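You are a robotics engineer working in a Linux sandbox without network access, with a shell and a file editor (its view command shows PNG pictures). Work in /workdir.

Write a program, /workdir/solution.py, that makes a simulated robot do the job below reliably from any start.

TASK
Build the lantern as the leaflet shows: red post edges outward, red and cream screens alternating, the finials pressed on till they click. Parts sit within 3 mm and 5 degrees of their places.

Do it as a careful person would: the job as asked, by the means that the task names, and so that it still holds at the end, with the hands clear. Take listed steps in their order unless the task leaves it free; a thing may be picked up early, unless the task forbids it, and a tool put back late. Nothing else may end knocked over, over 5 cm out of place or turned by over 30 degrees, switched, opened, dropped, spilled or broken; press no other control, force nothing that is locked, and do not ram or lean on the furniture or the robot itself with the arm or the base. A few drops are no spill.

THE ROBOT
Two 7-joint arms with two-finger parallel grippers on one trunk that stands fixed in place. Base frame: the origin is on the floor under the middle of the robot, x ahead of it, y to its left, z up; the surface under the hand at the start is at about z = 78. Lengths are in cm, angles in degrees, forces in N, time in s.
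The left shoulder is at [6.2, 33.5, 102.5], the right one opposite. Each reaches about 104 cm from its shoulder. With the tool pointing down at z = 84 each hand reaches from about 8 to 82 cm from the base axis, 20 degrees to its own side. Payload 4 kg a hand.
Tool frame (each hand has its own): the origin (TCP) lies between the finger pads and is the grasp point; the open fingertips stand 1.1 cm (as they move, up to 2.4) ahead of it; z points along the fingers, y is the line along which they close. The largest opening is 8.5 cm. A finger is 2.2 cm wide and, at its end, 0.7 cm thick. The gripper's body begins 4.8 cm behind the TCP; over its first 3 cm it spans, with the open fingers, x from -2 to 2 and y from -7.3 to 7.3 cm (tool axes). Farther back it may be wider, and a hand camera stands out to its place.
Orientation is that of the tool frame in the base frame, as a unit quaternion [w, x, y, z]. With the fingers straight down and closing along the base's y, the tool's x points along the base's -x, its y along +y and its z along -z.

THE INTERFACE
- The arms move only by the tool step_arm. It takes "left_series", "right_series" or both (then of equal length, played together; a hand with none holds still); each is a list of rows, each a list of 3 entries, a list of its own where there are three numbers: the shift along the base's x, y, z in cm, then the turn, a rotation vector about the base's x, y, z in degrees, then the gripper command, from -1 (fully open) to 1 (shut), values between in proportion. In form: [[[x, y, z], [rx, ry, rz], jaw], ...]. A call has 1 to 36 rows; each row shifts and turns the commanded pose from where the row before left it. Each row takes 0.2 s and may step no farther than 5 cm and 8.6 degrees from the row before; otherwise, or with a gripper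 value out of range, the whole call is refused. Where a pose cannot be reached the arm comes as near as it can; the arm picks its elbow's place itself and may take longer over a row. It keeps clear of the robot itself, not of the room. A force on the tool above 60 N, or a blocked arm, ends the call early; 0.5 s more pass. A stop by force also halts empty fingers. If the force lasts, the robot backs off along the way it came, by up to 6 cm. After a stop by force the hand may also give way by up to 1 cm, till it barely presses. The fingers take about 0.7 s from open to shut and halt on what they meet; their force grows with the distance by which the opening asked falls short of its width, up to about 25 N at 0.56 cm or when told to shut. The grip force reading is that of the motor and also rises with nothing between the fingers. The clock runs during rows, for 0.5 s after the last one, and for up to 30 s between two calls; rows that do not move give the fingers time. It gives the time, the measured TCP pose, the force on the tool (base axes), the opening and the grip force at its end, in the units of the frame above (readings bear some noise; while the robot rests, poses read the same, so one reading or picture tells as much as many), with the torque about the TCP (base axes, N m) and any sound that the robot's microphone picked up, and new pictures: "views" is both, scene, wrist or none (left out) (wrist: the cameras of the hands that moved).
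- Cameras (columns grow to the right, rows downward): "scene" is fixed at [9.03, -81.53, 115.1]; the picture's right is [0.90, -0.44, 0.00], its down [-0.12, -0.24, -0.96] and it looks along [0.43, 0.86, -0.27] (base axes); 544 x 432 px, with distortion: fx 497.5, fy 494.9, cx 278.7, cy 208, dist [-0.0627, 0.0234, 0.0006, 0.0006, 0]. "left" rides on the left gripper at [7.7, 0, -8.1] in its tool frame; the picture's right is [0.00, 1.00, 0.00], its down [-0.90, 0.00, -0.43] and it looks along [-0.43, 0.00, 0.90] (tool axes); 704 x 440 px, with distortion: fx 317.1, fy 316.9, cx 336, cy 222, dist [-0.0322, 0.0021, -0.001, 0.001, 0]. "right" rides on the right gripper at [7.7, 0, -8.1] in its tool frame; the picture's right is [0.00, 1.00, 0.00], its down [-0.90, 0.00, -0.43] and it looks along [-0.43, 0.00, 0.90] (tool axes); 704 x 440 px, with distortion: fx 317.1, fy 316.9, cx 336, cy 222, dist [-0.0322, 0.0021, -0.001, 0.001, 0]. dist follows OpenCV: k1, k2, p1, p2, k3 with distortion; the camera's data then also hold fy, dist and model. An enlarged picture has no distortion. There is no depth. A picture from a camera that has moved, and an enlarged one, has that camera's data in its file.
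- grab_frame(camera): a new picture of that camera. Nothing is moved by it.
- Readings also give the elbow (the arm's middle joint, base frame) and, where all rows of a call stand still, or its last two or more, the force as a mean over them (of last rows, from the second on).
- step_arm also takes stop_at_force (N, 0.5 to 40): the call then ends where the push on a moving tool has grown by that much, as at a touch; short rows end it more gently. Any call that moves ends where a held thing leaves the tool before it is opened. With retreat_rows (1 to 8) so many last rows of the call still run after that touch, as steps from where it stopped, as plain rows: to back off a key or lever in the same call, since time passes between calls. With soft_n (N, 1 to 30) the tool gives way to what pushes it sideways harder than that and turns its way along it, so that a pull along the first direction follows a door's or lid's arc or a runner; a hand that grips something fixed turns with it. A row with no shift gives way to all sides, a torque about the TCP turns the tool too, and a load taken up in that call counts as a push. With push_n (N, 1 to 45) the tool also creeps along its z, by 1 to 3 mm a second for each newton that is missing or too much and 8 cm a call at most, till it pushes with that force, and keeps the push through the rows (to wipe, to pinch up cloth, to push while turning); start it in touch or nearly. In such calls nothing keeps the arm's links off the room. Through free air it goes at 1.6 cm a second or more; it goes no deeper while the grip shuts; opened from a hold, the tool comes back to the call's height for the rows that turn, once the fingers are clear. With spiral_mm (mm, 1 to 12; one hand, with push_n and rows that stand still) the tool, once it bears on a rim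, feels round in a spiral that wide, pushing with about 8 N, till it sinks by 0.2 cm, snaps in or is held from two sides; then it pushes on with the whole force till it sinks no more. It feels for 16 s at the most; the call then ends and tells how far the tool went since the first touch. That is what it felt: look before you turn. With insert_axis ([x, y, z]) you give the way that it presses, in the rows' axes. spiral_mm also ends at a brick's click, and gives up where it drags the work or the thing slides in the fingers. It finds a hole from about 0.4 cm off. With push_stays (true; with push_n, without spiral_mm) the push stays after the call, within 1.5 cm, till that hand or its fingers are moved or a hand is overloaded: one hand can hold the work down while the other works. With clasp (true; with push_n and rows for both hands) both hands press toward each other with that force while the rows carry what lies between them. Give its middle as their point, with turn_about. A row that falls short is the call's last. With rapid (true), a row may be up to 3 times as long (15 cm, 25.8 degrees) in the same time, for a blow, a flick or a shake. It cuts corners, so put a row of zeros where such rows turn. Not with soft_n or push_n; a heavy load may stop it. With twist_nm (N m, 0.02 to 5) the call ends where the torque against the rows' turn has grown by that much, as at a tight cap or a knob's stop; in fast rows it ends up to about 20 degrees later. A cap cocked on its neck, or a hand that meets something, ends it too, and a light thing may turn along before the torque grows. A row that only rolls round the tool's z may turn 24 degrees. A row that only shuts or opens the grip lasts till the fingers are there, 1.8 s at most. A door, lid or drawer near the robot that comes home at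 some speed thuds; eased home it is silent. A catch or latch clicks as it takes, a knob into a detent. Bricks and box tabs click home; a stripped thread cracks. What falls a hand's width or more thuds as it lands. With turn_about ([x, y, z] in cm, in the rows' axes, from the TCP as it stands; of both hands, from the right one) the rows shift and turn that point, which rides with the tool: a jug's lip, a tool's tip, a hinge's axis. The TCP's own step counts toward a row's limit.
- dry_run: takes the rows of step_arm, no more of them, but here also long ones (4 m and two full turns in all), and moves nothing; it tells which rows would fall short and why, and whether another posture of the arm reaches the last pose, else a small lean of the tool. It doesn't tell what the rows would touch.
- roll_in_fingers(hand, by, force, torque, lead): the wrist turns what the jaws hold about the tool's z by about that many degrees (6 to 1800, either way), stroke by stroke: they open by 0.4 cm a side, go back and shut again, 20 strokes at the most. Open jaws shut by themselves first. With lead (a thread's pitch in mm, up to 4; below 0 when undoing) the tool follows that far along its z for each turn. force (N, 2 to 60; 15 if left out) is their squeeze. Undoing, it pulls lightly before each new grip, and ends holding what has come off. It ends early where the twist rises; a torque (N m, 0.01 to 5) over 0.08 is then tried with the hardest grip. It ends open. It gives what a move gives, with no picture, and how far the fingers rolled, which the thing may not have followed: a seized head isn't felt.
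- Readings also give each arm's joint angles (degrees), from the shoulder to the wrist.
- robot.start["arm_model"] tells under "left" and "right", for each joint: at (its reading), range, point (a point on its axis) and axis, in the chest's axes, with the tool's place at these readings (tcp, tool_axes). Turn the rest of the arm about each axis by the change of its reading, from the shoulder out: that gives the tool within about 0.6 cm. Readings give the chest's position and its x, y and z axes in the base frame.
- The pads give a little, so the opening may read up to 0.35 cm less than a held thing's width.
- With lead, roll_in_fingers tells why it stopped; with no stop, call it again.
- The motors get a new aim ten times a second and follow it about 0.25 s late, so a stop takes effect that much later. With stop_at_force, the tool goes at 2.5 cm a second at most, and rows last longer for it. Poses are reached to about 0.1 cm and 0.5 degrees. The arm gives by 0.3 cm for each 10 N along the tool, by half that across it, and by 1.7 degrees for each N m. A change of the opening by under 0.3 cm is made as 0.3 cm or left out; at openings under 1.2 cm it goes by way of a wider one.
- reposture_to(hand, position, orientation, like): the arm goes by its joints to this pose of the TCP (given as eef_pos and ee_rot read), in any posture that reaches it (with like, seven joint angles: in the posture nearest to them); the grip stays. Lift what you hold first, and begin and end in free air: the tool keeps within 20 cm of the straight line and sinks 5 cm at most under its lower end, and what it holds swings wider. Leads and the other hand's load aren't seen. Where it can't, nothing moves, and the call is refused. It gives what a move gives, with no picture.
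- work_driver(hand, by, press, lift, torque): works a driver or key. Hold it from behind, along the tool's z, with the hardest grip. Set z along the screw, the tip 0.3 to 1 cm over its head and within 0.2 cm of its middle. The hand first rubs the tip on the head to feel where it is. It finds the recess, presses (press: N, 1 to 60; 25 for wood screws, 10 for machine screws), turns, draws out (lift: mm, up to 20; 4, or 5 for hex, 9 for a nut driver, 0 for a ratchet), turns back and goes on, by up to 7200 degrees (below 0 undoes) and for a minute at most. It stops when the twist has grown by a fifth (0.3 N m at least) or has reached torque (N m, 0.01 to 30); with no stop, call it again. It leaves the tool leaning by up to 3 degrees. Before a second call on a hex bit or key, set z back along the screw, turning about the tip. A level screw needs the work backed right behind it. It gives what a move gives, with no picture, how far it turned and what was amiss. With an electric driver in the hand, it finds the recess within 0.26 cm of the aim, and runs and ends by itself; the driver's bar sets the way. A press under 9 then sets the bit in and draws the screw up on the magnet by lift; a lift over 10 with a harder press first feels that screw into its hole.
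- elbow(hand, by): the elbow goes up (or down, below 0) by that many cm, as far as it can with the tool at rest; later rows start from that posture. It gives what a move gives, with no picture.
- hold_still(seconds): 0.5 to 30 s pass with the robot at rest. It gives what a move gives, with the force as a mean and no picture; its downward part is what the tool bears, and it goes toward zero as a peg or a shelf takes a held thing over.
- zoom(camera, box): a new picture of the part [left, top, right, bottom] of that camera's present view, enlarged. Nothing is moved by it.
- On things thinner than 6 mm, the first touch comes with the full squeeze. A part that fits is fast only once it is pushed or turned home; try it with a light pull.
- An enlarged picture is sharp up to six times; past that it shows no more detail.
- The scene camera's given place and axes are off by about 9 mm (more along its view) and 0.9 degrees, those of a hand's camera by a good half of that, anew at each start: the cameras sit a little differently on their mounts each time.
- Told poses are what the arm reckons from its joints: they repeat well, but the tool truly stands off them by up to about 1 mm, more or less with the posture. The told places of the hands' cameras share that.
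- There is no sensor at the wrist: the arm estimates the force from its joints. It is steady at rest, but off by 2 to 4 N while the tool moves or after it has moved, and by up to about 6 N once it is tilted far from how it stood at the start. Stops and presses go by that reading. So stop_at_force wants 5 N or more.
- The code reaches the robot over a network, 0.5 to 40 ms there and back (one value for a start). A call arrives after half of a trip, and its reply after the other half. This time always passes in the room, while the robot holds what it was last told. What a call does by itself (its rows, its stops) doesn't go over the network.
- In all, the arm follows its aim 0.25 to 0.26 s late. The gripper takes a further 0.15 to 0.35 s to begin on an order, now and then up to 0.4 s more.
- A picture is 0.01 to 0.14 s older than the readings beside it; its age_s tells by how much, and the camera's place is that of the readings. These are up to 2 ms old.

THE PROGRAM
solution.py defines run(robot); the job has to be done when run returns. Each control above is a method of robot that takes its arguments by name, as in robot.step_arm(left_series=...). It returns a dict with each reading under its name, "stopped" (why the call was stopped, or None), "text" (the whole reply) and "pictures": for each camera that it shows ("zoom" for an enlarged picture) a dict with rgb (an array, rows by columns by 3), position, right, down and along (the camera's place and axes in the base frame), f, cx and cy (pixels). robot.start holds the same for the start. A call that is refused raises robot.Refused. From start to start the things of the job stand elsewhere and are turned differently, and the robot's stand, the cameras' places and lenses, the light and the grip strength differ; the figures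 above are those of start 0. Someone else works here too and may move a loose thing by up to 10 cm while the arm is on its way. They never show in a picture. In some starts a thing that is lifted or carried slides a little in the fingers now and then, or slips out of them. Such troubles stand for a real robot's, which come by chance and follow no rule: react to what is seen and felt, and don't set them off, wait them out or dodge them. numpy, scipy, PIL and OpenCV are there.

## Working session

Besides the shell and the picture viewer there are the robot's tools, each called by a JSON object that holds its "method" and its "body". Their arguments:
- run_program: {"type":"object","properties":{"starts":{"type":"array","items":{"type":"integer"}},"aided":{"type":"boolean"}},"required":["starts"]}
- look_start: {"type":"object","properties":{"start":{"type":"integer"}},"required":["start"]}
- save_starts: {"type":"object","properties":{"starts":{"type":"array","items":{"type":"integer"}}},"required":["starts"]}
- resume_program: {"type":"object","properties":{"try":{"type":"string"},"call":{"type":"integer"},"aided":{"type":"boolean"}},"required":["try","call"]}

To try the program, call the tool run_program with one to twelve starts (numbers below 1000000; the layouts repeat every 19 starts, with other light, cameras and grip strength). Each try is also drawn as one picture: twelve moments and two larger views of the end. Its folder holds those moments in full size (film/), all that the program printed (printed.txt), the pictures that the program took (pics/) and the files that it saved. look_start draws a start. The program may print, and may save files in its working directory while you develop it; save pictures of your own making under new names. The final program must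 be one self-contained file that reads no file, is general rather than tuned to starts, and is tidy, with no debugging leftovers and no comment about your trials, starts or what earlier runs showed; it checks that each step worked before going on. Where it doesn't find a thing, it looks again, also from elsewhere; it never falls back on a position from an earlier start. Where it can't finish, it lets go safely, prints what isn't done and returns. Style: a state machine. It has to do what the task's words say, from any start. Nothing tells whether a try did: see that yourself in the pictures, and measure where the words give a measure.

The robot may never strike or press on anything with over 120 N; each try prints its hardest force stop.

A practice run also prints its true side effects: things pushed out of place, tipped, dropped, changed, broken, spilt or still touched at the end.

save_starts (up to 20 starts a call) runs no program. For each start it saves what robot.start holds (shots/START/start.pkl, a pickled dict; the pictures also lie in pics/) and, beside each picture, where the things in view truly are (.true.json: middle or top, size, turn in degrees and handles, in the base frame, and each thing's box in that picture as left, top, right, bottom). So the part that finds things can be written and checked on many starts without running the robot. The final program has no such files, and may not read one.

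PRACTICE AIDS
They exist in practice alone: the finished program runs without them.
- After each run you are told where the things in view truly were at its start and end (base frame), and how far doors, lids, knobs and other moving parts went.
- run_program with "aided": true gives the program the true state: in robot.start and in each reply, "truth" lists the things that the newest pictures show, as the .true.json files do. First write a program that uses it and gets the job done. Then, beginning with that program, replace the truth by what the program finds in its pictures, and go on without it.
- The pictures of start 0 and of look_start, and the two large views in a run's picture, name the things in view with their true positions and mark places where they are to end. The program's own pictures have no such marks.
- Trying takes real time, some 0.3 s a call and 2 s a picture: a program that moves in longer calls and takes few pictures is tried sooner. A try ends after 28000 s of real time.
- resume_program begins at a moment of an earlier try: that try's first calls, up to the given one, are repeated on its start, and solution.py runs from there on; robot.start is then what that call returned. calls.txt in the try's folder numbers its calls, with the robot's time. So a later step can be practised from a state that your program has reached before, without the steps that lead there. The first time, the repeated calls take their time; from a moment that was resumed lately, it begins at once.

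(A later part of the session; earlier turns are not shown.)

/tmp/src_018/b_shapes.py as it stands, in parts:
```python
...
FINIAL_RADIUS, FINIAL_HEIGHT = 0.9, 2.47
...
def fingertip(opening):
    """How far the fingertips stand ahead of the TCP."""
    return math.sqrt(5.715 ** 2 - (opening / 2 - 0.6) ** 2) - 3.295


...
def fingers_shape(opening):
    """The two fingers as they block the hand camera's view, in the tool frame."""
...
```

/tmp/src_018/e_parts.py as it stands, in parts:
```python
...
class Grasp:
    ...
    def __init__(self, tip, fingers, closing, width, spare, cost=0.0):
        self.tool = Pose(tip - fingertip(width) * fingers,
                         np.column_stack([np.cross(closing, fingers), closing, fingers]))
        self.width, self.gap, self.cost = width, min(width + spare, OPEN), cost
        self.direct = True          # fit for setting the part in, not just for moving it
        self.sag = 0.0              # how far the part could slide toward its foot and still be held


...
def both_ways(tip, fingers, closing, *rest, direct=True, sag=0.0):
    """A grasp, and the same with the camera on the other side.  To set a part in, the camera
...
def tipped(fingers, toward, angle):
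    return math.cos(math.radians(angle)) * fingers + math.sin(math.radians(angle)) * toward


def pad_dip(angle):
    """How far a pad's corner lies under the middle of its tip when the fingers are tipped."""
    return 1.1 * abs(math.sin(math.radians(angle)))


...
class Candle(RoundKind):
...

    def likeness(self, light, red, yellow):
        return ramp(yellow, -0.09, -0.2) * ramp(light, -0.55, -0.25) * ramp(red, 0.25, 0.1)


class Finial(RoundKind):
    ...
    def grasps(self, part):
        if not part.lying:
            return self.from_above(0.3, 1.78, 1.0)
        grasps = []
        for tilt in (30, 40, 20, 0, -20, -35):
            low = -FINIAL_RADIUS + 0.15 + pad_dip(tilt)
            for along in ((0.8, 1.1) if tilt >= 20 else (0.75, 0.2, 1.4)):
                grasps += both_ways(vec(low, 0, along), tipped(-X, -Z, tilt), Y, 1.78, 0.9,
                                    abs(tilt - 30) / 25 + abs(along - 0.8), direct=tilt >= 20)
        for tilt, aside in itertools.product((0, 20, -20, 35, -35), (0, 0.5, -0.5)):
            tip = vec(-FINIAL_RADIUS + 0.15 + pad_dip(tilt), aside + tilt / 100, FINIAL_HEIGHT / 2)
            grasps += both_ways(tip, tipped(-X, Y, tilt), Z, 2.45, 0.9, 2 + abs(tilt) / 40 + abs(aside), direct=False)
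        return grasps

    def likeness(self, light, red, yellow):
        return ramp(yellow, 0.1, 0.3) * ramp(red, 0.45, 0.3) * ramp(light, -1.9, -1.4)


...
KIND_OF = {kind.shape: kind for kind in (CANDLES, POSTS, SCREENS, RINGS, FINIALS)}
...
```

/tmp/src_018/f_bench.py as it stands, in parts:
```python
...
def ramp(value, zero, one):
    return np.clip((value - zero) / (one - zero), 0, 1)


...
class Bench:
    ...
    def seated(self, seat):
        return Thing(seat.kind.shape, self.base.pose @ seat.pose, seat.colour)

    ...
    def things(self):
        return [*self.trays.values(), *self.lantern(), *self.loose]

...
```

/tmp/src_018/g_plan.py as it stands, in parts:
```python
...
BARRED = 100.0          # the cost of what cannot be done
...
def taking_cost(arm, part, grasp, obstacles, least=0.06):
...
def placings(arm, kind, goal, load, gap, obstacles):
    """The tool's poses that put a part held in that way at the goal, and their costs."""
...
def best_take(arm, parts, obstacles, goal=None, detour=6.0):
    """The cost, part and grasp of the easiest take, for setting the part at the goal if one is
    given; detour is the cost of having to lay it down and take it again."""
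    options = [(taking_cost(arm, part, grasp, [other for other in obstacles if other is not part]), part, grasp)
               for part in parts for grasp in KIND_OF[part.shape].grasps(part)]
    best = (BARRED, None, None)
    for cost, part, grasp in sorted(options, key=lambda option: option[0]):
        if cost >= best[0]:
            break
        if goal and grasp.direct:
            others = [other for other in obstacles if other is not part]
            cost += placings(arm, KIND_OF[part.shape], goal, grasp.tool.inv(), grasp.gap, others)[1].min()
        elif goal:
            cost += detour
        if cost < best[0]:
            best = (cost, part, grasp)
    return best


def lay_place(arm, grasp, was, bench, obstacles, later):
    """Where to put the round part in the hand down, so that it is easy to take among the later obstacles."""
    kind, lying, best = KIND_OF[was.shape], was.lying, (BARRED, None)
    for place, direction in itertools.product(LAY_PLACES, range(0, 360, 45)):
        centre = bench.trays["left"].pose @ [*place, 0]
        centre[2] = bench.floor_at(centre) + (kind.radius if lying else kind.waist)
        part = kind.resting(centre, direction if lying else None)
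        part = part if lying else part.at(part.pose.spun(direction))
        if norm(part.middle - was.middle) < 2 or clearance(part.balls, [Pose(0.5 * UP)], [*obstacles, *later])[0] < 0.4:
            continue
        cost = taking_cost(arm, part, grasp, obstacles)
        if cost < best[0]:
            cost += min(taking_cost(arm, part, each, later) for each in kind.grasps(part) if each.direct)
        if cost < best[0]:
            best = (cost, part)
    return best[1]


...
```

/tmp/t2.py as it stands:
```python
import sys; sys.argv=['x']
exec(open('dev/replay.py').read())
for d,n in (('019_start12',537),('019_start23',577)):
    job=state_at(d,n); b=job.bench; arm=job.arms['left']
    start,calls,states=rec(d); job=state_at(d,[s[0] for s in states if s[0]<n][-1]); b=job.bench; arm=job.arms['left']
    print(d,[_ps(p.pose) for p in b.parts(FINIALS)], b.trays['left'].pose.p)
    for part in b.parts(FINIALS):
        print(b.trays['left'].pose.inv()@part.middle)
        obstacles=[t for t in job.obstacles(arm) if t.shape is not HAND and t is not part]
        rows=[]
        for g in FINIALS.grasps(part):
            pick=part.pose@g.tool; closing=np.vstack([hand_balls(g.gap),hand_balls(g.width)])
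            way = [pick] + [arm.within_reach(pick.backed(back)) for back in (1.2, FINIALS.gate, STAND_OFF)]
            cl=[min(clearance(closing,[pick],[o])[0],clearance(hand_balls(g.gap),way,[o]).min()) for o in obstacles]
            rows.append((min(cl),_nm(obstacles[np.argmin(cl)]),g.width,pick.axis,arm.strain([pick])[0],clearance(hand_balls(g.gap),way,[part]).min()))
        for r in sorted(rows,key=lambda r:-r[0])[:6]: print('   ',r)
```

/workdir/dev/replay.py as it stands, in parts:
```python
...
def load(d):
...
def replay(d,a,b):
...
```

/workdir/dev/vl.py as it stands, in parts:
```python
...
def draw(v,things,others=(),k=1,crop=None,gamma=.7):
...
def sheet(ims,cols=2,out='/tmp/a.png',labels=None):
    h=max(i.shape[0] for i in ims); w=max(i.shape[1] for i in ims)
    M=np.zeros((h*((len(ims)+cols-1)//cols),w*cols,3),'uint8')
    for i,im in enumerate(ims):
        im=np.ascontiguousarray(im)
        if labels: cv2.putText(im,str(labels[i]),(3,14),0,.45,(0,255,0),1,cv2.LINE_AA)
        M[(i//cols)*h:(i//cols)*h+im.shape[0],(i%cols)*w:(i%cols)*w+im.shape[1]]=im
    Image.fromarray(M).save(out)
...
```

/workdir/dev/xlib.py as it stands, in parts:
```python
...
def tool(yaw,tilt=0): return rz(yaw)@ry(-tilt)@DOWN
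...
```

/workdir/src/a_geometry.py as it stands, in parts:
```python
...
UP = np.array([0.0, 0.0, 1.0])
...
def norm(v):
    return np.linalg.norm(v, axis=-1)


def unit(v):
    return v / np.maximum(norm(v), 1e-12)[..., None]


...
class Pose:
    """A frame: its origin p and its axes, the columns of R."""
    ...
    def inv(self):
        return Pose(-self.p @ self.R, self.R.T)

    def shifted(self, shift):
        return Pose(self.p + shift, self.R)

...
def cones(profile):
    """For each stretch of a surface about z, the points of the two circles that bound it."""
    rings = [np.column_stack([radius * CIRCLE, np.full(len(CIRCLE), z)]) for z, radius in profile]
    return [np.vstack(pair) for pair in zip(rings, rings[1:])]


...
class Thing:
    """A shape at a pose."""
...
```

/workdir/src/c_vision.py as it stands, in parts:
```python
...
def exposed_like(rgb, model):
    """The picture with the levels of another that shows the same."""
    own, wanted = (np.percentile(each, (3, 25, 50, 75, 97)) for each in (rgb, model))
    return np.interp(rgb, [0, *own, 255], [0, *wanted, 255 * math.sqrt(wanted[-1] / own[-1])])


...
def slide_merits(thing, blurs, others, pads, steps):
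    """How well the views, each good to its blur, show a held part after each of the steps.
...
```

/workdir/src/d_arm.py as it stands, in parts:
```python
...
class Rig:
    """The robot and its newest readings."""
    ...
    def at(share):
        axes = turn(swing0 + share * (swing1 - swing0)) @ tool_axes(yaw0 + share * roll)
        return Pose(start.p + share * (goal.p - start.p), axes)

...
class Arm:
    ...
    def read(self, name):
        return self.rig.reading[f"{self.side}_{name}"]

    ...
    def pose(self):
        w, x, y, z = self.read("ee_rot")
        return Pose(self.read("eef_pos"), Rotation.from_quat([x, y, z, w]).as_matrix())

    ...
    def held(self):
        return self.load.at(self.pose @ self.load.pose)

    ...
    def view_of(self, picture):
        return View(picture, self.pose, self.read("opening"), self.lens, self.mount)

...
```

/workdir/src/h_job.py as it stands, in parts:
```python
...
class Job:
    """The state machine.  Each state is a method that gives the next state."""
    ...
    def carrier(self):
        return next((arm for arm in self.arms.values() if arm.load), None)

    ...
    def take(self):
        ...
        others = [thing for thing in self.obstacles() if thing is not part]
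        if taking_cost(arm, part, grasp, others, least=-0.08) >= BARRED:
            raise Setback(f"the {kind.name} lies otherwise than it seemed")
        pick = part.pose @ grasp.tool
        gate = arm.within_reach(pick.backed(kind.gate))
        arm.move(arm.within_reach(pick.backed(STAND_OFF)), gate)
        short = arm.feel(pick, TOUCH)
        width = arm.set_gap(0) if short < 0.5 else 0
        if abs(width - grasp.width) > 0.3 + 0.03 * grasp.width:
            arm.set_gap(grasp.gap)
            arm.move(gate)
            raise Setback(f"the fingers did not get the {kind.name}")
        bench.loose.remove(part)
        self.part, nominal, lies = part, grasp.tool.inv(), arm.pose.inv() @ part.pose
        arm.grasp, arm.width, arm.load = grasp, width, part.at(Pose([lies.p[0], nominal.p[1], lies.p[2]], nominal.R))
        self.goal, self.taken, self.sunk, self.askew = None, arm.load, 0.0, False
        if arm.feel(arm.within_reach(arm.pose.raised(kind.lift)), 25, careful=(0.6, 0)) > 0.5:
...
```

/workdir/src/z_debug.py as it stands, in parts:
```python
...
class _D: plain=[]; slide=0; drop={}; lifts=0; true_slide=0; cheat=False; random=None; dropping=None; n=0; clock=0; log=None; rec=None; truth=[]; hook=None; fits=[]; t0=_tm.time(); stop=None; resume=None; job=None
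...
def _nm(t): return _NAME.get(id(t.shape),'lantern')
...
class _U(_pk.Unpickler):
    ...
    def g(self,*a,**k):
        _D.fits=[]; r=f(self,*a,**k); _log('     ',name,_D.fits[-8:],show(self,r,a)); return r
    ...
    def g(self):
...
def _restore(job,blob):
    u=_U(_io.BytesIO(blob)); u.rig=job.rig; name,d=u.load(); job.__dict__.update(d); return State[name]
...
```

```bash
cd /workdir; cat > dev/ed.py <<'E'
def sub(p,a,b):
    p='/workdir/src/'+p if '/' not in p else p
    s=open(p).read(); assert s.count(a)==1,(p,a[:80],s.count(a)); open(p,'w').write(s.replace(a,b))
def between(p,a,b,new):
    p='/workdir/src/'+p if '/' not in p else p
    s=open(p).read(); assert s.count(a)==1,(p,a[:80],s.count(a)); i=s.index(a); j=s.index(b,i+1) if b else len(s); open(p,'w').write(s[:i]+new+s[j:])
E
python3 - <<'E'
exec(open('/workdir/dev/ed.py').read())
between('g_plan.py','    options = [(taking_cost(arm, part, grasp, [other','def lay_place','''    options = [(detour if goal and not grasp.direct else 0, part, grasp)
               for part in parts for grasp in KIND_OF[part.shape].grasps(part)]
    best = (BARRED, None, None)
    for cost, part, grasp in sorted(options, key=lambda option: option[0] + option[2].cost):
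        if cost + grasp.cost >= best[0]:
            break
        others = [other for other in obstacles if other is not part]
        cost += taking_cost(arm, part, grasp, others)
        if goal and grasp.direct and cost < best[0]:
            cost += placings(arm, KIND_OF[part.shape], goal, grasp.tool.inv(), grasp.gap, others)[1].min()
        if cost < best[0]:
            best = (cost, part, grasp)
    return best


''')
between('e_parts.py','        for tilt, aside in itertools.product((0, 20, -20, 35, -35), (0, 0.5, -0.5)):','    def likeness(self, light, red, yellow):\n        return ramp(yellow, 0.1','''        return grasps + [grasp for slant in range(-75, 76, 15) for grasp in self.by_the_ends(slant)]

    def by_the_ends(self, slant):
        """Grasps that close at that angle to a lying finial's axis, to get it out of a tight place.
        At a slant it may swing round between the pads."""
        closing, across, grasps = tipped(Z, Y, slant), tipped(Y, -Z, slant), []
        extent = np.vstack(cones(self.shape.profiles[0][0])) @ closing
        middle = (extent.min() + extent.max()) / 2 * closing + across[2] * FINIAL_HEIGHT / 2 * across
        for tilt, aside in itertools.product((0, 20, -20, 35, -35), (0, 0.5, -0.5)):
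            tip = middle + (0.15 - FINIAL_RADIUS + pad_dip(tilt)) * X + (aside + tilt / 100) * across
            cost = 2 + abs(tilt) / 40 + abs(aside) + (4 + abs(math.sin(math.radians(2 * slant))) if slant else 0)
            grasps += both_ways(tip, tipped(-X, across, tilt), closing, np.ptp(extent), 0.9, cost, direct=False)
        for grasp in grasps:
            grasp.narrowest = 2 * FINIAL_RADIUS
        return grasps

''')
sub('e_parts.py','''        self.direct = True ''','''        self.narrowest = width      # the opening if the part turns in the grip
        self.direct = True ''')
sub('h_job.py','''        if abs(width - grasp.width) > 0.3 + 0.03 * grasp.width:''','''        if not 0.97 * grasp.narrowest - 0.3 < width < 1.03 * grasp.width + 0.3:''')
E
cat >> /tmp/t2.py <<'E'
        import time; t=time.time(); c,p,g=best_take(arm,[part],obstacles+[part],b.seated(b.steps[-1][0]).pose); print(c,g and (g.width,(part.pose@g.tool).R.T),time.time()-t)
E
python3 /tmp/t2.py
```

```text
019_start12 ['[43.3 26.2 79.7] az66 ln89.9'] [51.48 25.07 78.  ]
[-7.67  2.31  1.7 ]
    (np.float64(0.1466741454624667), 'POST_TRAY', np.float64(2.6317148837813935), array([ 0.,  0., -1.]), np.float64(0.785024246659257), np.float64(0.5272120049012174))
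    (np.float64(0.1466741454624667), 'POST_TRAY', np.float64(2.6317148837813935), array([ 0.,  0., -1.]), np.float64(0.5231634752269362), np.float64(0.5272120049012174))
    (np.float64(0.1466111629109832), 'POST_TRAY', np.float64(2.614082747347564), array([ 0.34,  0.04, -0.94]), np.float64(1.5036393011732465), np.float64(0.4223524861629076))
    (np.float64(0.1466111629109832), 'POST_TRAY', np.float64(2.614082747347564), array([ 0.34,  0.04, -0.94]), np.float64(1.5036393011732465), np.float64(0.4223524861629076))
    (np.float64(0.1464423350279105), 'POST_TRAY', np.float64(2.614082747347564), array([ 0.,  0., -1.]), np.float64(0.5664524538706405), np.float64(0.4275038220554673))
    (np.float64(0.1464423350279105), 'POST_TRAY', np.float64(2.614082747347564), array([ 0.,  0., -1.]), np.float64(0.5207302132632825), np.float64(0.4275038220554673))
14.616622770518875 (np.float64(2.614082747347564), array([[ 0.99,  0.11,  0.  ],
       [ 0.11, -0.99, -0.  ],
       [ 0.  ,  0.  , -1.  ]])) 2.2819736003875732
019_start23 ['[44.3  32.88 79.7 ] az-134 ln90.0'] [51.6  24.99 78.  ]
[-8.17  6.97  1.7 ]
    (np.float64(0.14882480247147778), 'POST_TRAY', np.float64(2.2190381056766584), array([-0.33, -0.1 , -0.94]), np.float64(0.0), np.float64(0.42534504956172103))
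    (np.float64(0.14882480247147778), 'POST_TRAY', np.float64(2.2190381056766584), array([-0.33, -0.1 , -0.94]), np.float64(0.6383614860196019), np.float64(0.42534504956172103))
    (np.float64(0.14879986815756463), 'POST_TRAY', np.float64(2.4183051916579927), array([-0.34, -0.01, -0.94]), np.float64(0.0), np.float64(0.35256354639048604))
    (np.float64(0.14879986815756463), 'POST_TRAY', np.float64(2.4183051916579927), array([-0.34, -0.01, -0.94]), np.float64(0.7633895229202523), np.float64(0.35256354639048604))
    (np.float64(0.1486771468274355), 'POST_TRAY', np.float64(2.4183051916579927), array([-0.34, -0.01, -0.94]), np.float64(0.0), np.float64(0.34925908534007394))
    (np.float64(0.1486771468274355), 'POST_TRAY', np.float64(2.4183051916579927), array([-0.34, -0.01, -0.94]), np.float64(0.7632957999153681), np.float64(0.34925908534007394))
13.521135506860334 (np.float64(2.4183051916579927), array([[ 1.  ,  0.03,  0.  ],
       [ 0.03, -1.  , -0.  ],
       [ 0.  ,  0.  , -1.  ]])) 1.3885796070098877
```

```bash
cd /workdir; cat dev/events.py; cat /tmp/t17.py; ls /tmp/ev | wc -l; grep -c "INJECT slide" runs/019*/log.txt
```

```text
"""events.py: collects the first ALIGN of each part into /tmp/ev/*.pkl"""
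import sys; runs=sys.argv[1:]; sys.argv=['x']
exec(open('/workdir/dev/replay.py').read())
os.makedirs('/tmp/ev',exist_ok=True)
for d in runs:
    txt=open('/workdir/runs/%s/log.txt'%d).read(); last=-99; takes=[int(m[1]) for m in re.finditer(r'== TAKE #(\d+)',txt)]; seen=set()
    for n,name in aligns(d):
        t=max(k for k in takes if k<=n)
        if t in seen or n>600: continue
        seen.add(t); calls=rec(d)[1]; pics=[]; k=n+1
        while k in calls and calls[k][0] in ('grab_frame','zoom'): pics.append(calls[k]); k+=1
        blob=[s for s in rec(d)[2] if s[0]<=n][-1][1]
        pickle.dump((d,n,name,blob,reading_at(d,n),pics),open('/tmp/ev/%s_%03d_%s.pkl'%(d,n,name.split('@')[0].split()[-1]),'wb'))
import sys; A=sys.argv[1:]; sys.argv=['x']
exec(open('dev/replay.py').read())
ROT=float(os.environ.get('ROT',0)); FELT=int(os.environ.get('FELT',0)); Arm.see_load=Arm.see_load.__closure__[0].cell_contents if callable(Arm.see_load.__closure__[0].cell_contents) else Arm.see_load.__closure__[1].cell_contents
rnd=np.random.default_rng(0)
for path in sorted(glob.glob('/tmp/ev/*%s.pkl'%A[0]))[int(A[1])::int(A[2])]:
    job,own,aside=event(path); arm,bench=job.arm,job.bench; prior=arm.load
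    pads=Pose([0,0,fingertip(arm.width)-1]); out=[]
    for k in range(int(A[3])+1):
        a=rnd.uniform(0,360); m=rnd.uniform(.25,.7)
        step=np.array([m*heading(a)[0],0,m*heading(a)[1],0,rnd.normal()*ROT,0])*(k>0)
        if FELT and k: step[:3]=np.sign(step[0])*m*unit(np.cross(arm.pose.R[2],[0,1,0])); step[:3]+=ref.p-prior.pose.p
        arm.load=prior.at(prior.pose.nudged(step,pads)); info=''; arm.see_load(own,aside if not FELT and k else [],bench.things())
        if k==0:
            ref=arm.load.pose; tr,_=true_of(arm.held,own); e=ref.p-prior.pose.p; r=rotvec_of(ref.R@prior.pose.R.T)
            out.append('d%3.0f %3.0f %3.0f r%4.1f T%s %s'%(*100*e,r[1],'-' if tr is None else '%3.0f %3.0f %3.0f'%tuple(-100*tr@arm.pose.R),info))
        else:
            e=arm.load.pose.p-ref.p; r=rotvec_of(arm.load.pose.R@ref.R.T)[1]
            out.append('ok' if abs(e[0])<.08 and abs(e[2])<.2 and abs(r)<.7 else '%3.0f %3.0f r%.1f %s'%(100*e[0],100*e[2],r,info))
    print(path[16:-4].replace('rt','')[:8],' | '.join(out).replace('0.','.'),flush=True)
84
runs/019_start11/log.txt:4
runs/019_start12/log.txt:3
runs/019_start16/log.txt:0
runs/019_start17/log.txt:0
runs/019_start20/log.txt:3
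runs/019_start21/log.txt:4
runs/019_start22/log.txt:0
runs/019_start23/log.txt:5
runs/019_start24/log.txt:5
runs/019_start25/log.txt:1
```

```bash
cd /workdir; mv /tmp/ev /tmp/ev_old; sed -i 's/if t in seen or n>600: continue/if (t in seen and not (d,)==(0,) and not (d=="019_start21" and 340<n<440 or d=="019_start25" and n<160 or d=="019_start17" and 240<n<270)) or n>600 or "finial" in name: continue/' dev/events.py; python3 dev/events.py 019_start11 019_start12 019_start16 019_start17 019_start20 019_start21 019_start23 019_start24 019_start25; ls /tmp/ev | wc -l; cat > /tmp/t5.py <<'E'
import sys; A=sys.argv[1:]; sys.argv=['x']
exec(open('dev/replay.py').read())
def event(path):
    d,n,name,blob,reading,pics=pickle.load(open(path,'rb')); job=Job.__new__(Job); job.rig=Rig.__new__(Rig); job.rig.reading=reading; _restore(job,blob); _D.job=job; job.arm=job.carrier()
    own=[];aside=[];last={}
    for nm,a,r in pics:
        p=list(r['pictures'].values())[0]; rgb=cv2.imdecode(np.frombuffer(p['rgb'],'uint8'),1)
        if nm=='zoom' and a['camera'] in last: l,t,rr,b=a['box']; rgb=exposed_like(rgb,last[a['camera']][t:b,l:rr])
        if nm=='grab_frame': last[a['camera']]=rgb
        v=job.arms[a['camera']].view_of(dict(p,rgb=rgb)); v.truth=r.get('truth')
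        if a['camera']==job.arm.side:
            if not aside: own.append(v)
        elif nm=='zoom' and not aside: aside.append(v)
    job.arm.load=job.taken
    return job,own,aside
def truth_step(job,views):
    thing=job.arm.held; key=job.seat.kind.name
    m={'POST':thing.pose@[-.13,0,6.25]}.get(_nm(thing),thing.middle)
    c=[a for v in views for a in (v.truth or []) if key in a['name']]
    if not c: return None,None
    a=min(c,key=lambda a:norm(np.array(a['centre'])-m+[0,0,1])); d=np.array(a['centre'])-m
    return (d,a.get('tilt')) if norm(d)<5 else (None,None)
if A and A[0]=='list':
  for path in sorted(glob.glob('/tmp/ev/*.pkl')):
    job,own,aside=event(path); d,t=truth_step(job,own+aside)
    if d is None or norm(d)>.45: print(path[8:-4],len(own),len(aside),d if d is None else d@job.arm.pose.R,t)
if A and A[0]=='show':
  ims=[]
  for k in A[1:]:
    job,own,aside=event(glob.glob('/tmp/ev/019_start%s*'%k)[0])
    ims+=[cv2.resize(draw(v,[job.arm.held],[Thing(fingers_shape(job.arm.width),job.arm.pose)]+job.bench.things()),(528,330)) for v in own+aside]
  sheet(ims,3)
E
python3 /tmp/t5.py list
```

```text
124
019_start11_187_post 2 1 [0.1  0.11 2.32] 0
019_start11_213_post 2 1 [ 0.11 -0.02  1.9 ] 0
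019_start11_239_post 2 1 [ 0.04 -0.01  1.  ] 0
019_start11_310_screen 2 1 [0.06 0.05 2.41] 0
019_start12_083_post 2 1 [0.04 0.13 1.9 ] 1
019_start12_218_screen 2 1 [-0.24  0.1   1.43] 0
019_start12_246_screen 2 1 [-0.05 -0.09  2.44] 0
019_start16_256_screen 2 1 [ 0.06 -0.02  0.55] 0
019_start17_235_post 2 1 [ 0.12 -0.03  1.95] 0
019_start17_245_post 2 1 [0.13 0.01 1.93] 0
019_start17_255_post 2 1 [ 0.07 -0.01  1.93] 0
019_start17_264_post 2 1 [ 0.1  -0.01  1.91] 1
019_start20_204_post 2 1 [ 0.03 -0.01  1.51] 0
019_start20_276_screen 2 1 [ 0.01 -0.1   2.6 ] 0
019_start20_302_screen 2 1 [-0.03 -0.04  1.98] 0
019_start21_082_post 2 1 [0.2  0.03 2.34] 0
019_start21_106_post 2 1 [ 0.16  0.   -0.51] 0
019_start21_171_post 2 1 [0.04 0.06 2.41] 0
019_start21_285_screen 2 1 [0.04 0.1  2.91] 0
019_start21_309_screen 2 1 [0.13 0.08 0.55] 0
019_start21_332_screen 2 1 [ 0.18 -0.01  2.23] 0
019_start21_344_screen 2 1 [ 1.09 -0.03  1.95] 11
019_start21_353_screen 2 1 [1.94 0.01 1.48] 21
019_start21_362_screen 2 1 [ 2.73 -0.06  0.94] 32
019_start21_371_screen 2 1 [ 2.77 -0.03  0.87] 33
019_start21_380_screen 2 1 [3.22 0.03 0.23] 41
019_start21_391_screen 2 1 None None
019_start21_403_screen 2 1 None None
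019_start21_415_screen 2 1 None None
019_start21_426_screen 2 1 None None
019_start21_437_screen 2 1 None None
019_start23_083_post 2 1 [-0.05 -0.01  1.6 ] 1
019_start23_110_post 2 1 [ 0.06 -0.1   2.67] 0
019_start23_137_post 2 1 [0.01 0.04 1.67] 0
019_start23_163_post 2 1 [0.12 0.04 2.28] 0
019_start23_350_screen 2 1 [ 0.02 -0.03  2.68] 0
019_start24_085_post 2 1 [0.08 0.01 1.65] 1
019_start24_134_post 2 1 [0.11 0.04 1.82] 1
019_start24_181_post 2 1 [0.06 0.02 3.12] 0
019_start24_253_screen 2 1 [-0.03  0.    2.82] 1
019_start24_279_screen 2 1 [ 0.02 -0.03  2.15] 0
019_start25_090_candle 2 1 [-0.64 -0.08  0.69] 0
019_start25_100_candle 2 1 [-0.64 -0.08  0.67] 0
019_start25_109_candle 2 1 [-0.58 -0.06  0.73] 0
019_start25_118_candle 2 1 [-0.62 -0.01  0.7 ] 0
019_start25_127_candle 2 1 [-0.65 -0.08  0.68] 1
019_start25_136_candle 2 1 [-0.68 -0.1   0.75] 1
019_start25_146_candle 2 1 [-0.53 -0.01  0.78] 1
019_start25_156_candle 2 1 [-0.58 -0.1   0.78] 0
```

```bash
cd /workdir; rm -f /tmp/a.png; python3 /tmp/t5.py show 17_235 21_332 21_353 25_090
```

```text
(no output)
```

View /tmp/a.png

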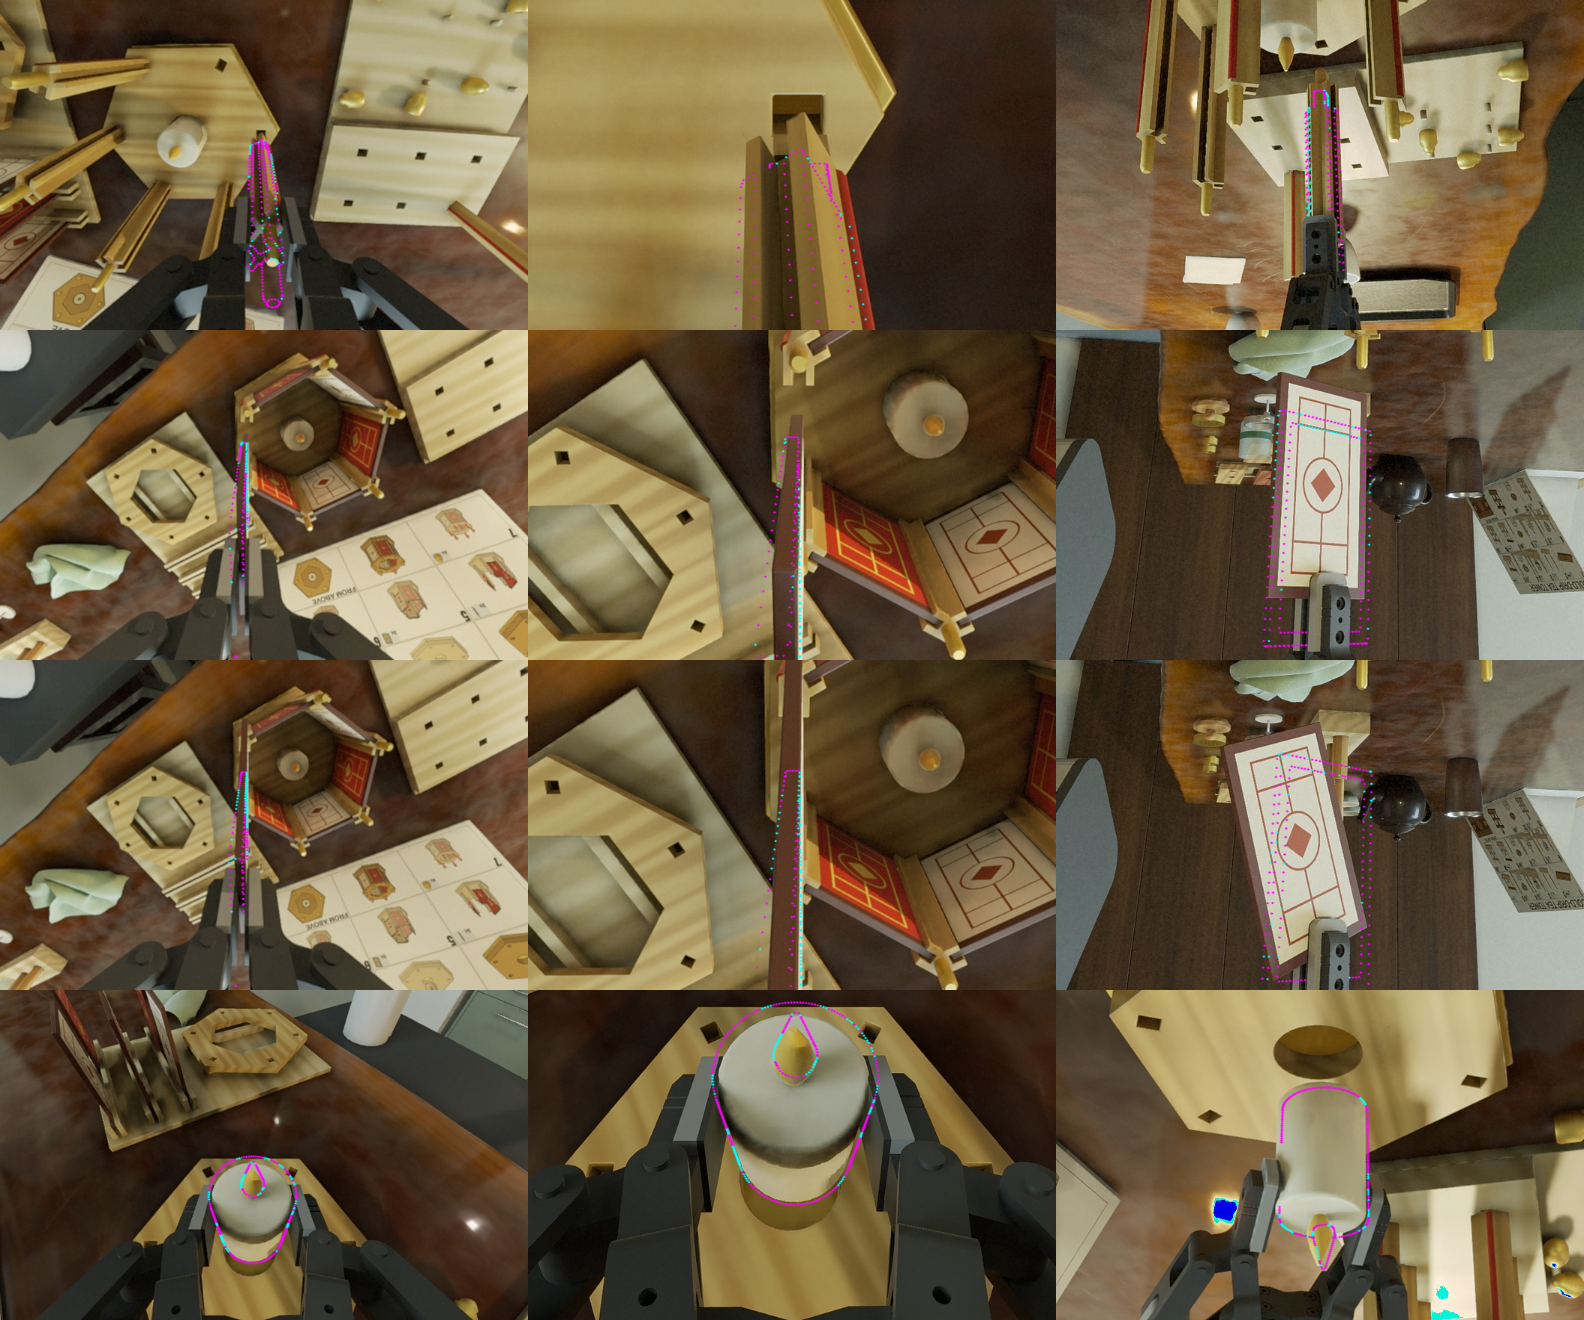

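```bash
cd /workdir; python3 - <<'E'
exec(open('/workdir/dev/ed.py').read())
sub('c_vision.py','[0, *wanted, 255 * math.sqrt(wanted[-1] / own[-1])]','[0, *wanted, 255]')
E
cat > /tmp/t6.py <<'E'
import sys; B=sys.argv[1:]; sys.argv=['x']
exec(open('/tmp/t5.py').read())
import time
out={}
U=np.arange(-.9,.91,.05); Dz=np.arange(-.5,.49,.1)
steps=np.array([(u,0,d,0,0,0) for d in Dz for u in U])
for path in sorted(glob.glob('/tmp/ev/*.pkl'))[int(B[0])::2]:
    job,own,aside=event(path); arm=job.arm; d,t=truth_step(job,own+aside)
    if d is None or t>3 or not aside: continue
    y=arm.pose.R[:,1]; x=unit(np.cross(y,-UP)); pads=Pose(arm.pose@[0,0,fingertip(arm.width)-1],np.column_stack([x,y,np.cross(x,y)]))
    others=job.bench.things()+[Thing(fingers_shape(arm.width),arm.pose)]; M=[]; t0=time.time()
    for a in (-.5,.5,1.5,2.5,3.5):
        h=arm.held.at(arm.held.pose.shifted(a*pads.axis))
        M.append([slide_merits(h,{v:b},others,pads,steps).reshape(len(Dz),len(U)) for v,b in [(v,.06) for v in own]+[(aside[0],.13)]])
    M=np.concatenate(M,axis=1); out[path[8:-4]]=(d@pads.R,M)
pickle.dump(out,open('/tmp/m%s.pkl'%B[0],'wb')); print(time.time()-t0)
E
python3 /tmp/t6.py 0 & python3 /tmp/t6.py 1; wait; cat > /tmp/t7.py <<'E'
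import pickle,numpy as np
o={**pickle.load(open('/tmp/m0.pkl','rb')),**pickle.load(open('/tmp/m1.pkl','rb'))}
U=np.arange(-.9,.91,.05); D=np.arange(-1,3.95,.1); nulls=[]
for k in sorted(o,key=lambda k:k.split('_')[-1]+k):
    t,M=o[k]; S=M.sum(0)-.1*U**2-.1*(1-np.exp(-.5*(U/.14)**2))
    near=np.abs(D)<.65; far=D>.65
    i,j=np.unravel_index(np.where(far[:,None],S,-9).argmax(),S.shape); i0,j0=np.unravel_index(np.where(near[:,None],S,-9).argmax(),S.shape)
    m=S[i,j]-S[i0,j0]
    if t[2]>.45 or m>-.1: print('%-26s true u%5.2f d%5.2f | far u%5.2f d%5.2f  near u%5.2f d%5.2f margin %5.2f'%(k,t[0],t[2],U[j],D[i],U[j0],D[i0],m),(M[:,i,j]-M[:,i0,j0]).round(2))
    if t[2]<.45: nulls.append((m,D[i0]-t[2],U[j0]-t[0],k))
for kind in ('post','screen','candle','ring'):
    a=np.array([n[:3] for n in nulls if kind in n[3]]); print(kind,len(a),np.percentile(a,[0,10,50,90,100],axis=0).round(2).T.tolist())
E
python3 /tmp/t7.py
```

```text
0.13631653785705566
0.12632250785827637
019_start25_090_candle     true u 0.28 d 0.90 | far u 0.25 d 0.90  near u 0.15 d 0.30 margin -0.06 [ 0.11  0.09 -0.22]
019_start25_100_candle     true u 0.27 d 0.89 | far u 0.25 d 0.90  near u 0.15 d 0.30 margin -0.03 [ 0.11  0.11 -0.21]
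019_start25_109_candle     true u 0.35 d 0.86 | far u 0.25 d 0.90  near u 0.15 d 0.30 margin -0.03 [ 0.13  0.11 -0.23]
019_start25_118_candle     true u 0.30 d 0.88 | far u 0.25 d 0.90  near u 0.15 d 0.30 margin -0.01 [ 0.15  0.13 -0.25]
019_start25_127_candle     true u 0.26 d 0.90 | far u 0.25 d 0.90  near u 0.15 d 0.30 margin -0.06 [ 0.09  0.11 -0.22]
019_start25_136_candle     true u 0.30 d 0.96 | far u 0.25 d 0.90  near u 0.15 d 0.40 margin  0.09 [ 0.17  0.16 -0.21]
019_start25_146_candle     true u 0.40 d 0.85 | far u 0.25 d 0.90  near u 0.25 d 0.60 margin  0.35 [0.15 0.14 0.05]
019_start25_156_candle     true u 0.39 d 0.89 | far u 0.25 d 0.90  near u 0.15 d 0.60 margin  0.37 [0.18 0.15 0.08]
019_start11_146_post       true u 0.05 d 0.03 | far u 0.00 d 0.80  near u 0.10 d-0.10 margin -0.08 [ 0.   -0.01 -0.1 ]
019_start11_187_post       true u 0.09 d 2.32 | far u 0.00 d 2.30  near u 0.50 d 0.40 margin  0.52 [0.13 0.05 0.22]
019_start11_213_post       true u 0.11 d 1.90 | far u 0.05 d 1.90  near u 0.10 d 0.60 margin  0.43 [ 0.21  0.22 -0.02]
019_start11_239_post       true u 0.04 d 1.00 | far u 0.15 d 0.70  near u 0.15 d 0.60 margin  0.03 [ 0.02 -0.    0.02]
019_start12_083_post       true u 0.04 d 1.90 | far u 0.00 d 2.00  near u 0.10 d-0.20 margin  0.39 [0.02 0.16 0.19]
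019_start16_147_post       true u 0.10 d 0.00 | far u 0.00 d 0.80  near u 0.05 d 0.40 margin -0.02 [ 0.   -0.03 -0.01]
019_start17_235_post       true u 0.11 d 1.95 | far u 0.10 d 1.70  near u 0.10 d-0.20 margin  0.27 [0.12 0.13 0.03]
019_start17_245_post       true u 0.12 d 1.93 | far u 0.10 d 1.80  near u 0.15 d-0.60 margin  0.25 [0.14 0.08 0.01]
019_start17_255_post       true u 0.06 d 1.93 | far u 0.10 d 1.80  near u 0.10 d-0.10 margin  0.33 [0.21 0.1  0.02]
019_start17_264_post       true u 0.11 d 1.91 | far u 0.20 d 1.60  near u 0.15 d-0.50 margin  0.26 [0.14 0.12 0.03]
019_start20_204_post       true u 0.03 d 1.51 | far u 0.00 d 1.40  near u 0.00 d 0.40 margin  0.30 [0.12 0.16 0.03]
019_start21_082_post       true u 0.20 d 2.34 | far u 0.05 d 2.30  near u 0.60 d 0.20 margin  0.57 [0.15 0.06 0.23]
019_start21_171_post       true u 0.04 d 2.41 | far u 0.15 d 2.10  near u 0.05 d-0.50 margin  0.51 [0.22 0.31 0.02]
019_start23_083_post       true u-0.04 d 1.60 | far u 0.05 d 1.50  near u 0.50 d-0.00 margin  0.45 [0.19 0.04 0.1 ]
019_start23_110_post       true u 0.06 d 2.67 | far u 0.05 d 2.60  near u 0.30 d-0.10 margin  0.43 [ 0.17  0.19 -0.02]
019_start23_137_post       true u 0.01 d 1.67 | far u-0.10 d 1.70  near u 0.00 d 0.60 margin  0.42 [0.21 0.09 0.15]
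019_start23_163_post       true u 0.11 d 2.29 | far u 0.10 d 2.20  near u 0.10 d 0.20 margin  0.44 [0.17 0.22 0.05]
019_start24_085_post       true u 0.08 d 1.65 | far u-0.10 d 1.70  near u 0.25 d 0.40 margin  0.47 [0.09 0.03 0.29]
019_start24_134_post       true u 0.11 d 1.82 | far u-0.05 d 1.80  near u 0.30 d 0.50 margin  0.45 [0.2  0.07 0.09]
019_start24_181_post       true u 0.06 d 3.12 | far u 0.00 d 3.00  near u 0.00 d-0.30 margin  0.37 [0.09 0.24 0.04]
019_start11_310_screen     true u 0.06 d 2.41 | far u 0.00 d 2.40  near u 0.00 d-0.50 margin  0.33 [0.03 0.18 0.12]
019_start12_218_screen     true u-0.25 d 1.43 | far u-0.35 d 1.50  near u 0.05 d-0.50 margin  0.37 [0.17 0.05 0.26]
019_start12_246_screen     true u-0.03 d 2.44 | far u 0.05 d 1.90  near u 0.75 d 0.30 margin  0.44 [0.08 0.01 0.2 ]
019_start16_256_screen     true u 0.06 d 0.55 | far u-0.10 d 0.70  near u 0.05 d 0.40 margin -0.56 [-0.12 -0.04 -0.38]
019_start20_230_screen     true u 0.08 d 0.05 | far u-0.40 d 2.10  near u 0.05 d-0.00 margin  0.02 [0.07 0.05 0.01]
019_start20_276_screen     true u 0.02 d 2.60 | far u-0.05 d 2.70  near u-0.05 d 0.60 margin  0.50 [0.05 0.26 0.19]
019_start20_302_screen     true u-0.02 d 1.98 | far u-0.05 d 1.90  near u 0.60 d 0.40 margin  0.68 [0.11 0.16 0.29]
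019_start21_285_screen     true u 0.05 d 2.91 | far u-0.05 d 2.90  near u-0.05 d 0.20 margin  0.45 [0.06 0.13 0.27]
019_start21_309_screen     true u 0.13 d 0.55 | far u-0.45 d 1.10  near u 0.05 d 0.40 margin -0.28 [ 0.13 -0.01 -0.29]
019_start21_332_screen     true u 0.17 d 2.23 | far u 0.25 d 2.20  near u-0.40 d 0.10 margin  0.27 [-0.13 -0.    0.37]
019_start23_350_screen     true u 0.01 d 2.68 | far u 0.00 d 2.70  near u-0.05 d 0.30 margin  0.41 [0.   0.11 0.29]
019_start24_253_screen     true u-0.03 d 2.82 | far u 0.00 d 2.80  near u-0.05 d-0.50 margin  0.63 [0.19 0.19 0.25]
019_start24_279_screen     true u 0.01 d 2.15 | far u-0.05 d 2.10  near u 0.00 d-0.60 margin  0.32 [0.07 0.08 0.18]
019_start24_347_screen     true u 0.02 d 0.03 | far u-0.25 d 1.30  near u-0.20 d 0.50 margin -0.05 [-0.07 -0.12  0.15]
post 32 [[-0.54, -0.41, -0.3, -0.15, -0.02], [-0.29, -0.26, -0.15, 0.03, 0.4], [-0.16, -0.13, -0.05, 0.0, 0.06]]
screen 30 [[-0.73, -0.6, -0.41, -0.18, 0.02], [-0.6, -0.51, -0.06, 0.03, 0.47], [-0.22, -0.14, -0.06, 0.07, 0.13]]
candle 8 [[-0.93, -0.9, -0.65, -0.52, -0.47], [-0.17, -0.16, -0.12, -0.0, 0.01], [-0.24, -0.23, -0.2, -0.11, -0.05]]Traceback (most recent call last):
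  File "/tmp/t7.py", line 12, in <module>
    a=np.array([n[:3] for n in nulls if kind in n[3]]); print(kind,len(a),np.percentile(a,[0,10,50,90,100],axis=0).round(2).T.tolist())
                                                                          ~~~~~~~~~~~~~^^^^^^^^^^^^^^^^^^^^^^^^^^^
    return _quantile_unchecked(
        a, q, axis, out, overwrite_input, method, keepdims, weights)
    return _ureduce(a,
                    func=_quantile_ureduce_func,
    ...<5 lines>...
                    overwrite_input=overwrite_input,
                    method=method)
    r = func(a, **kwargs)
    result = _quantile(arr,
                       quantiles=q,
    ...<2 lines>...
                       out=out,
                       weights=wgt)
    slices_having_nans = np.isnan(arr[-1, ...])
                                  ~~~^^^^^^^^^
IndexError: index -1 is out of bounds for axis 0 with size 0
```

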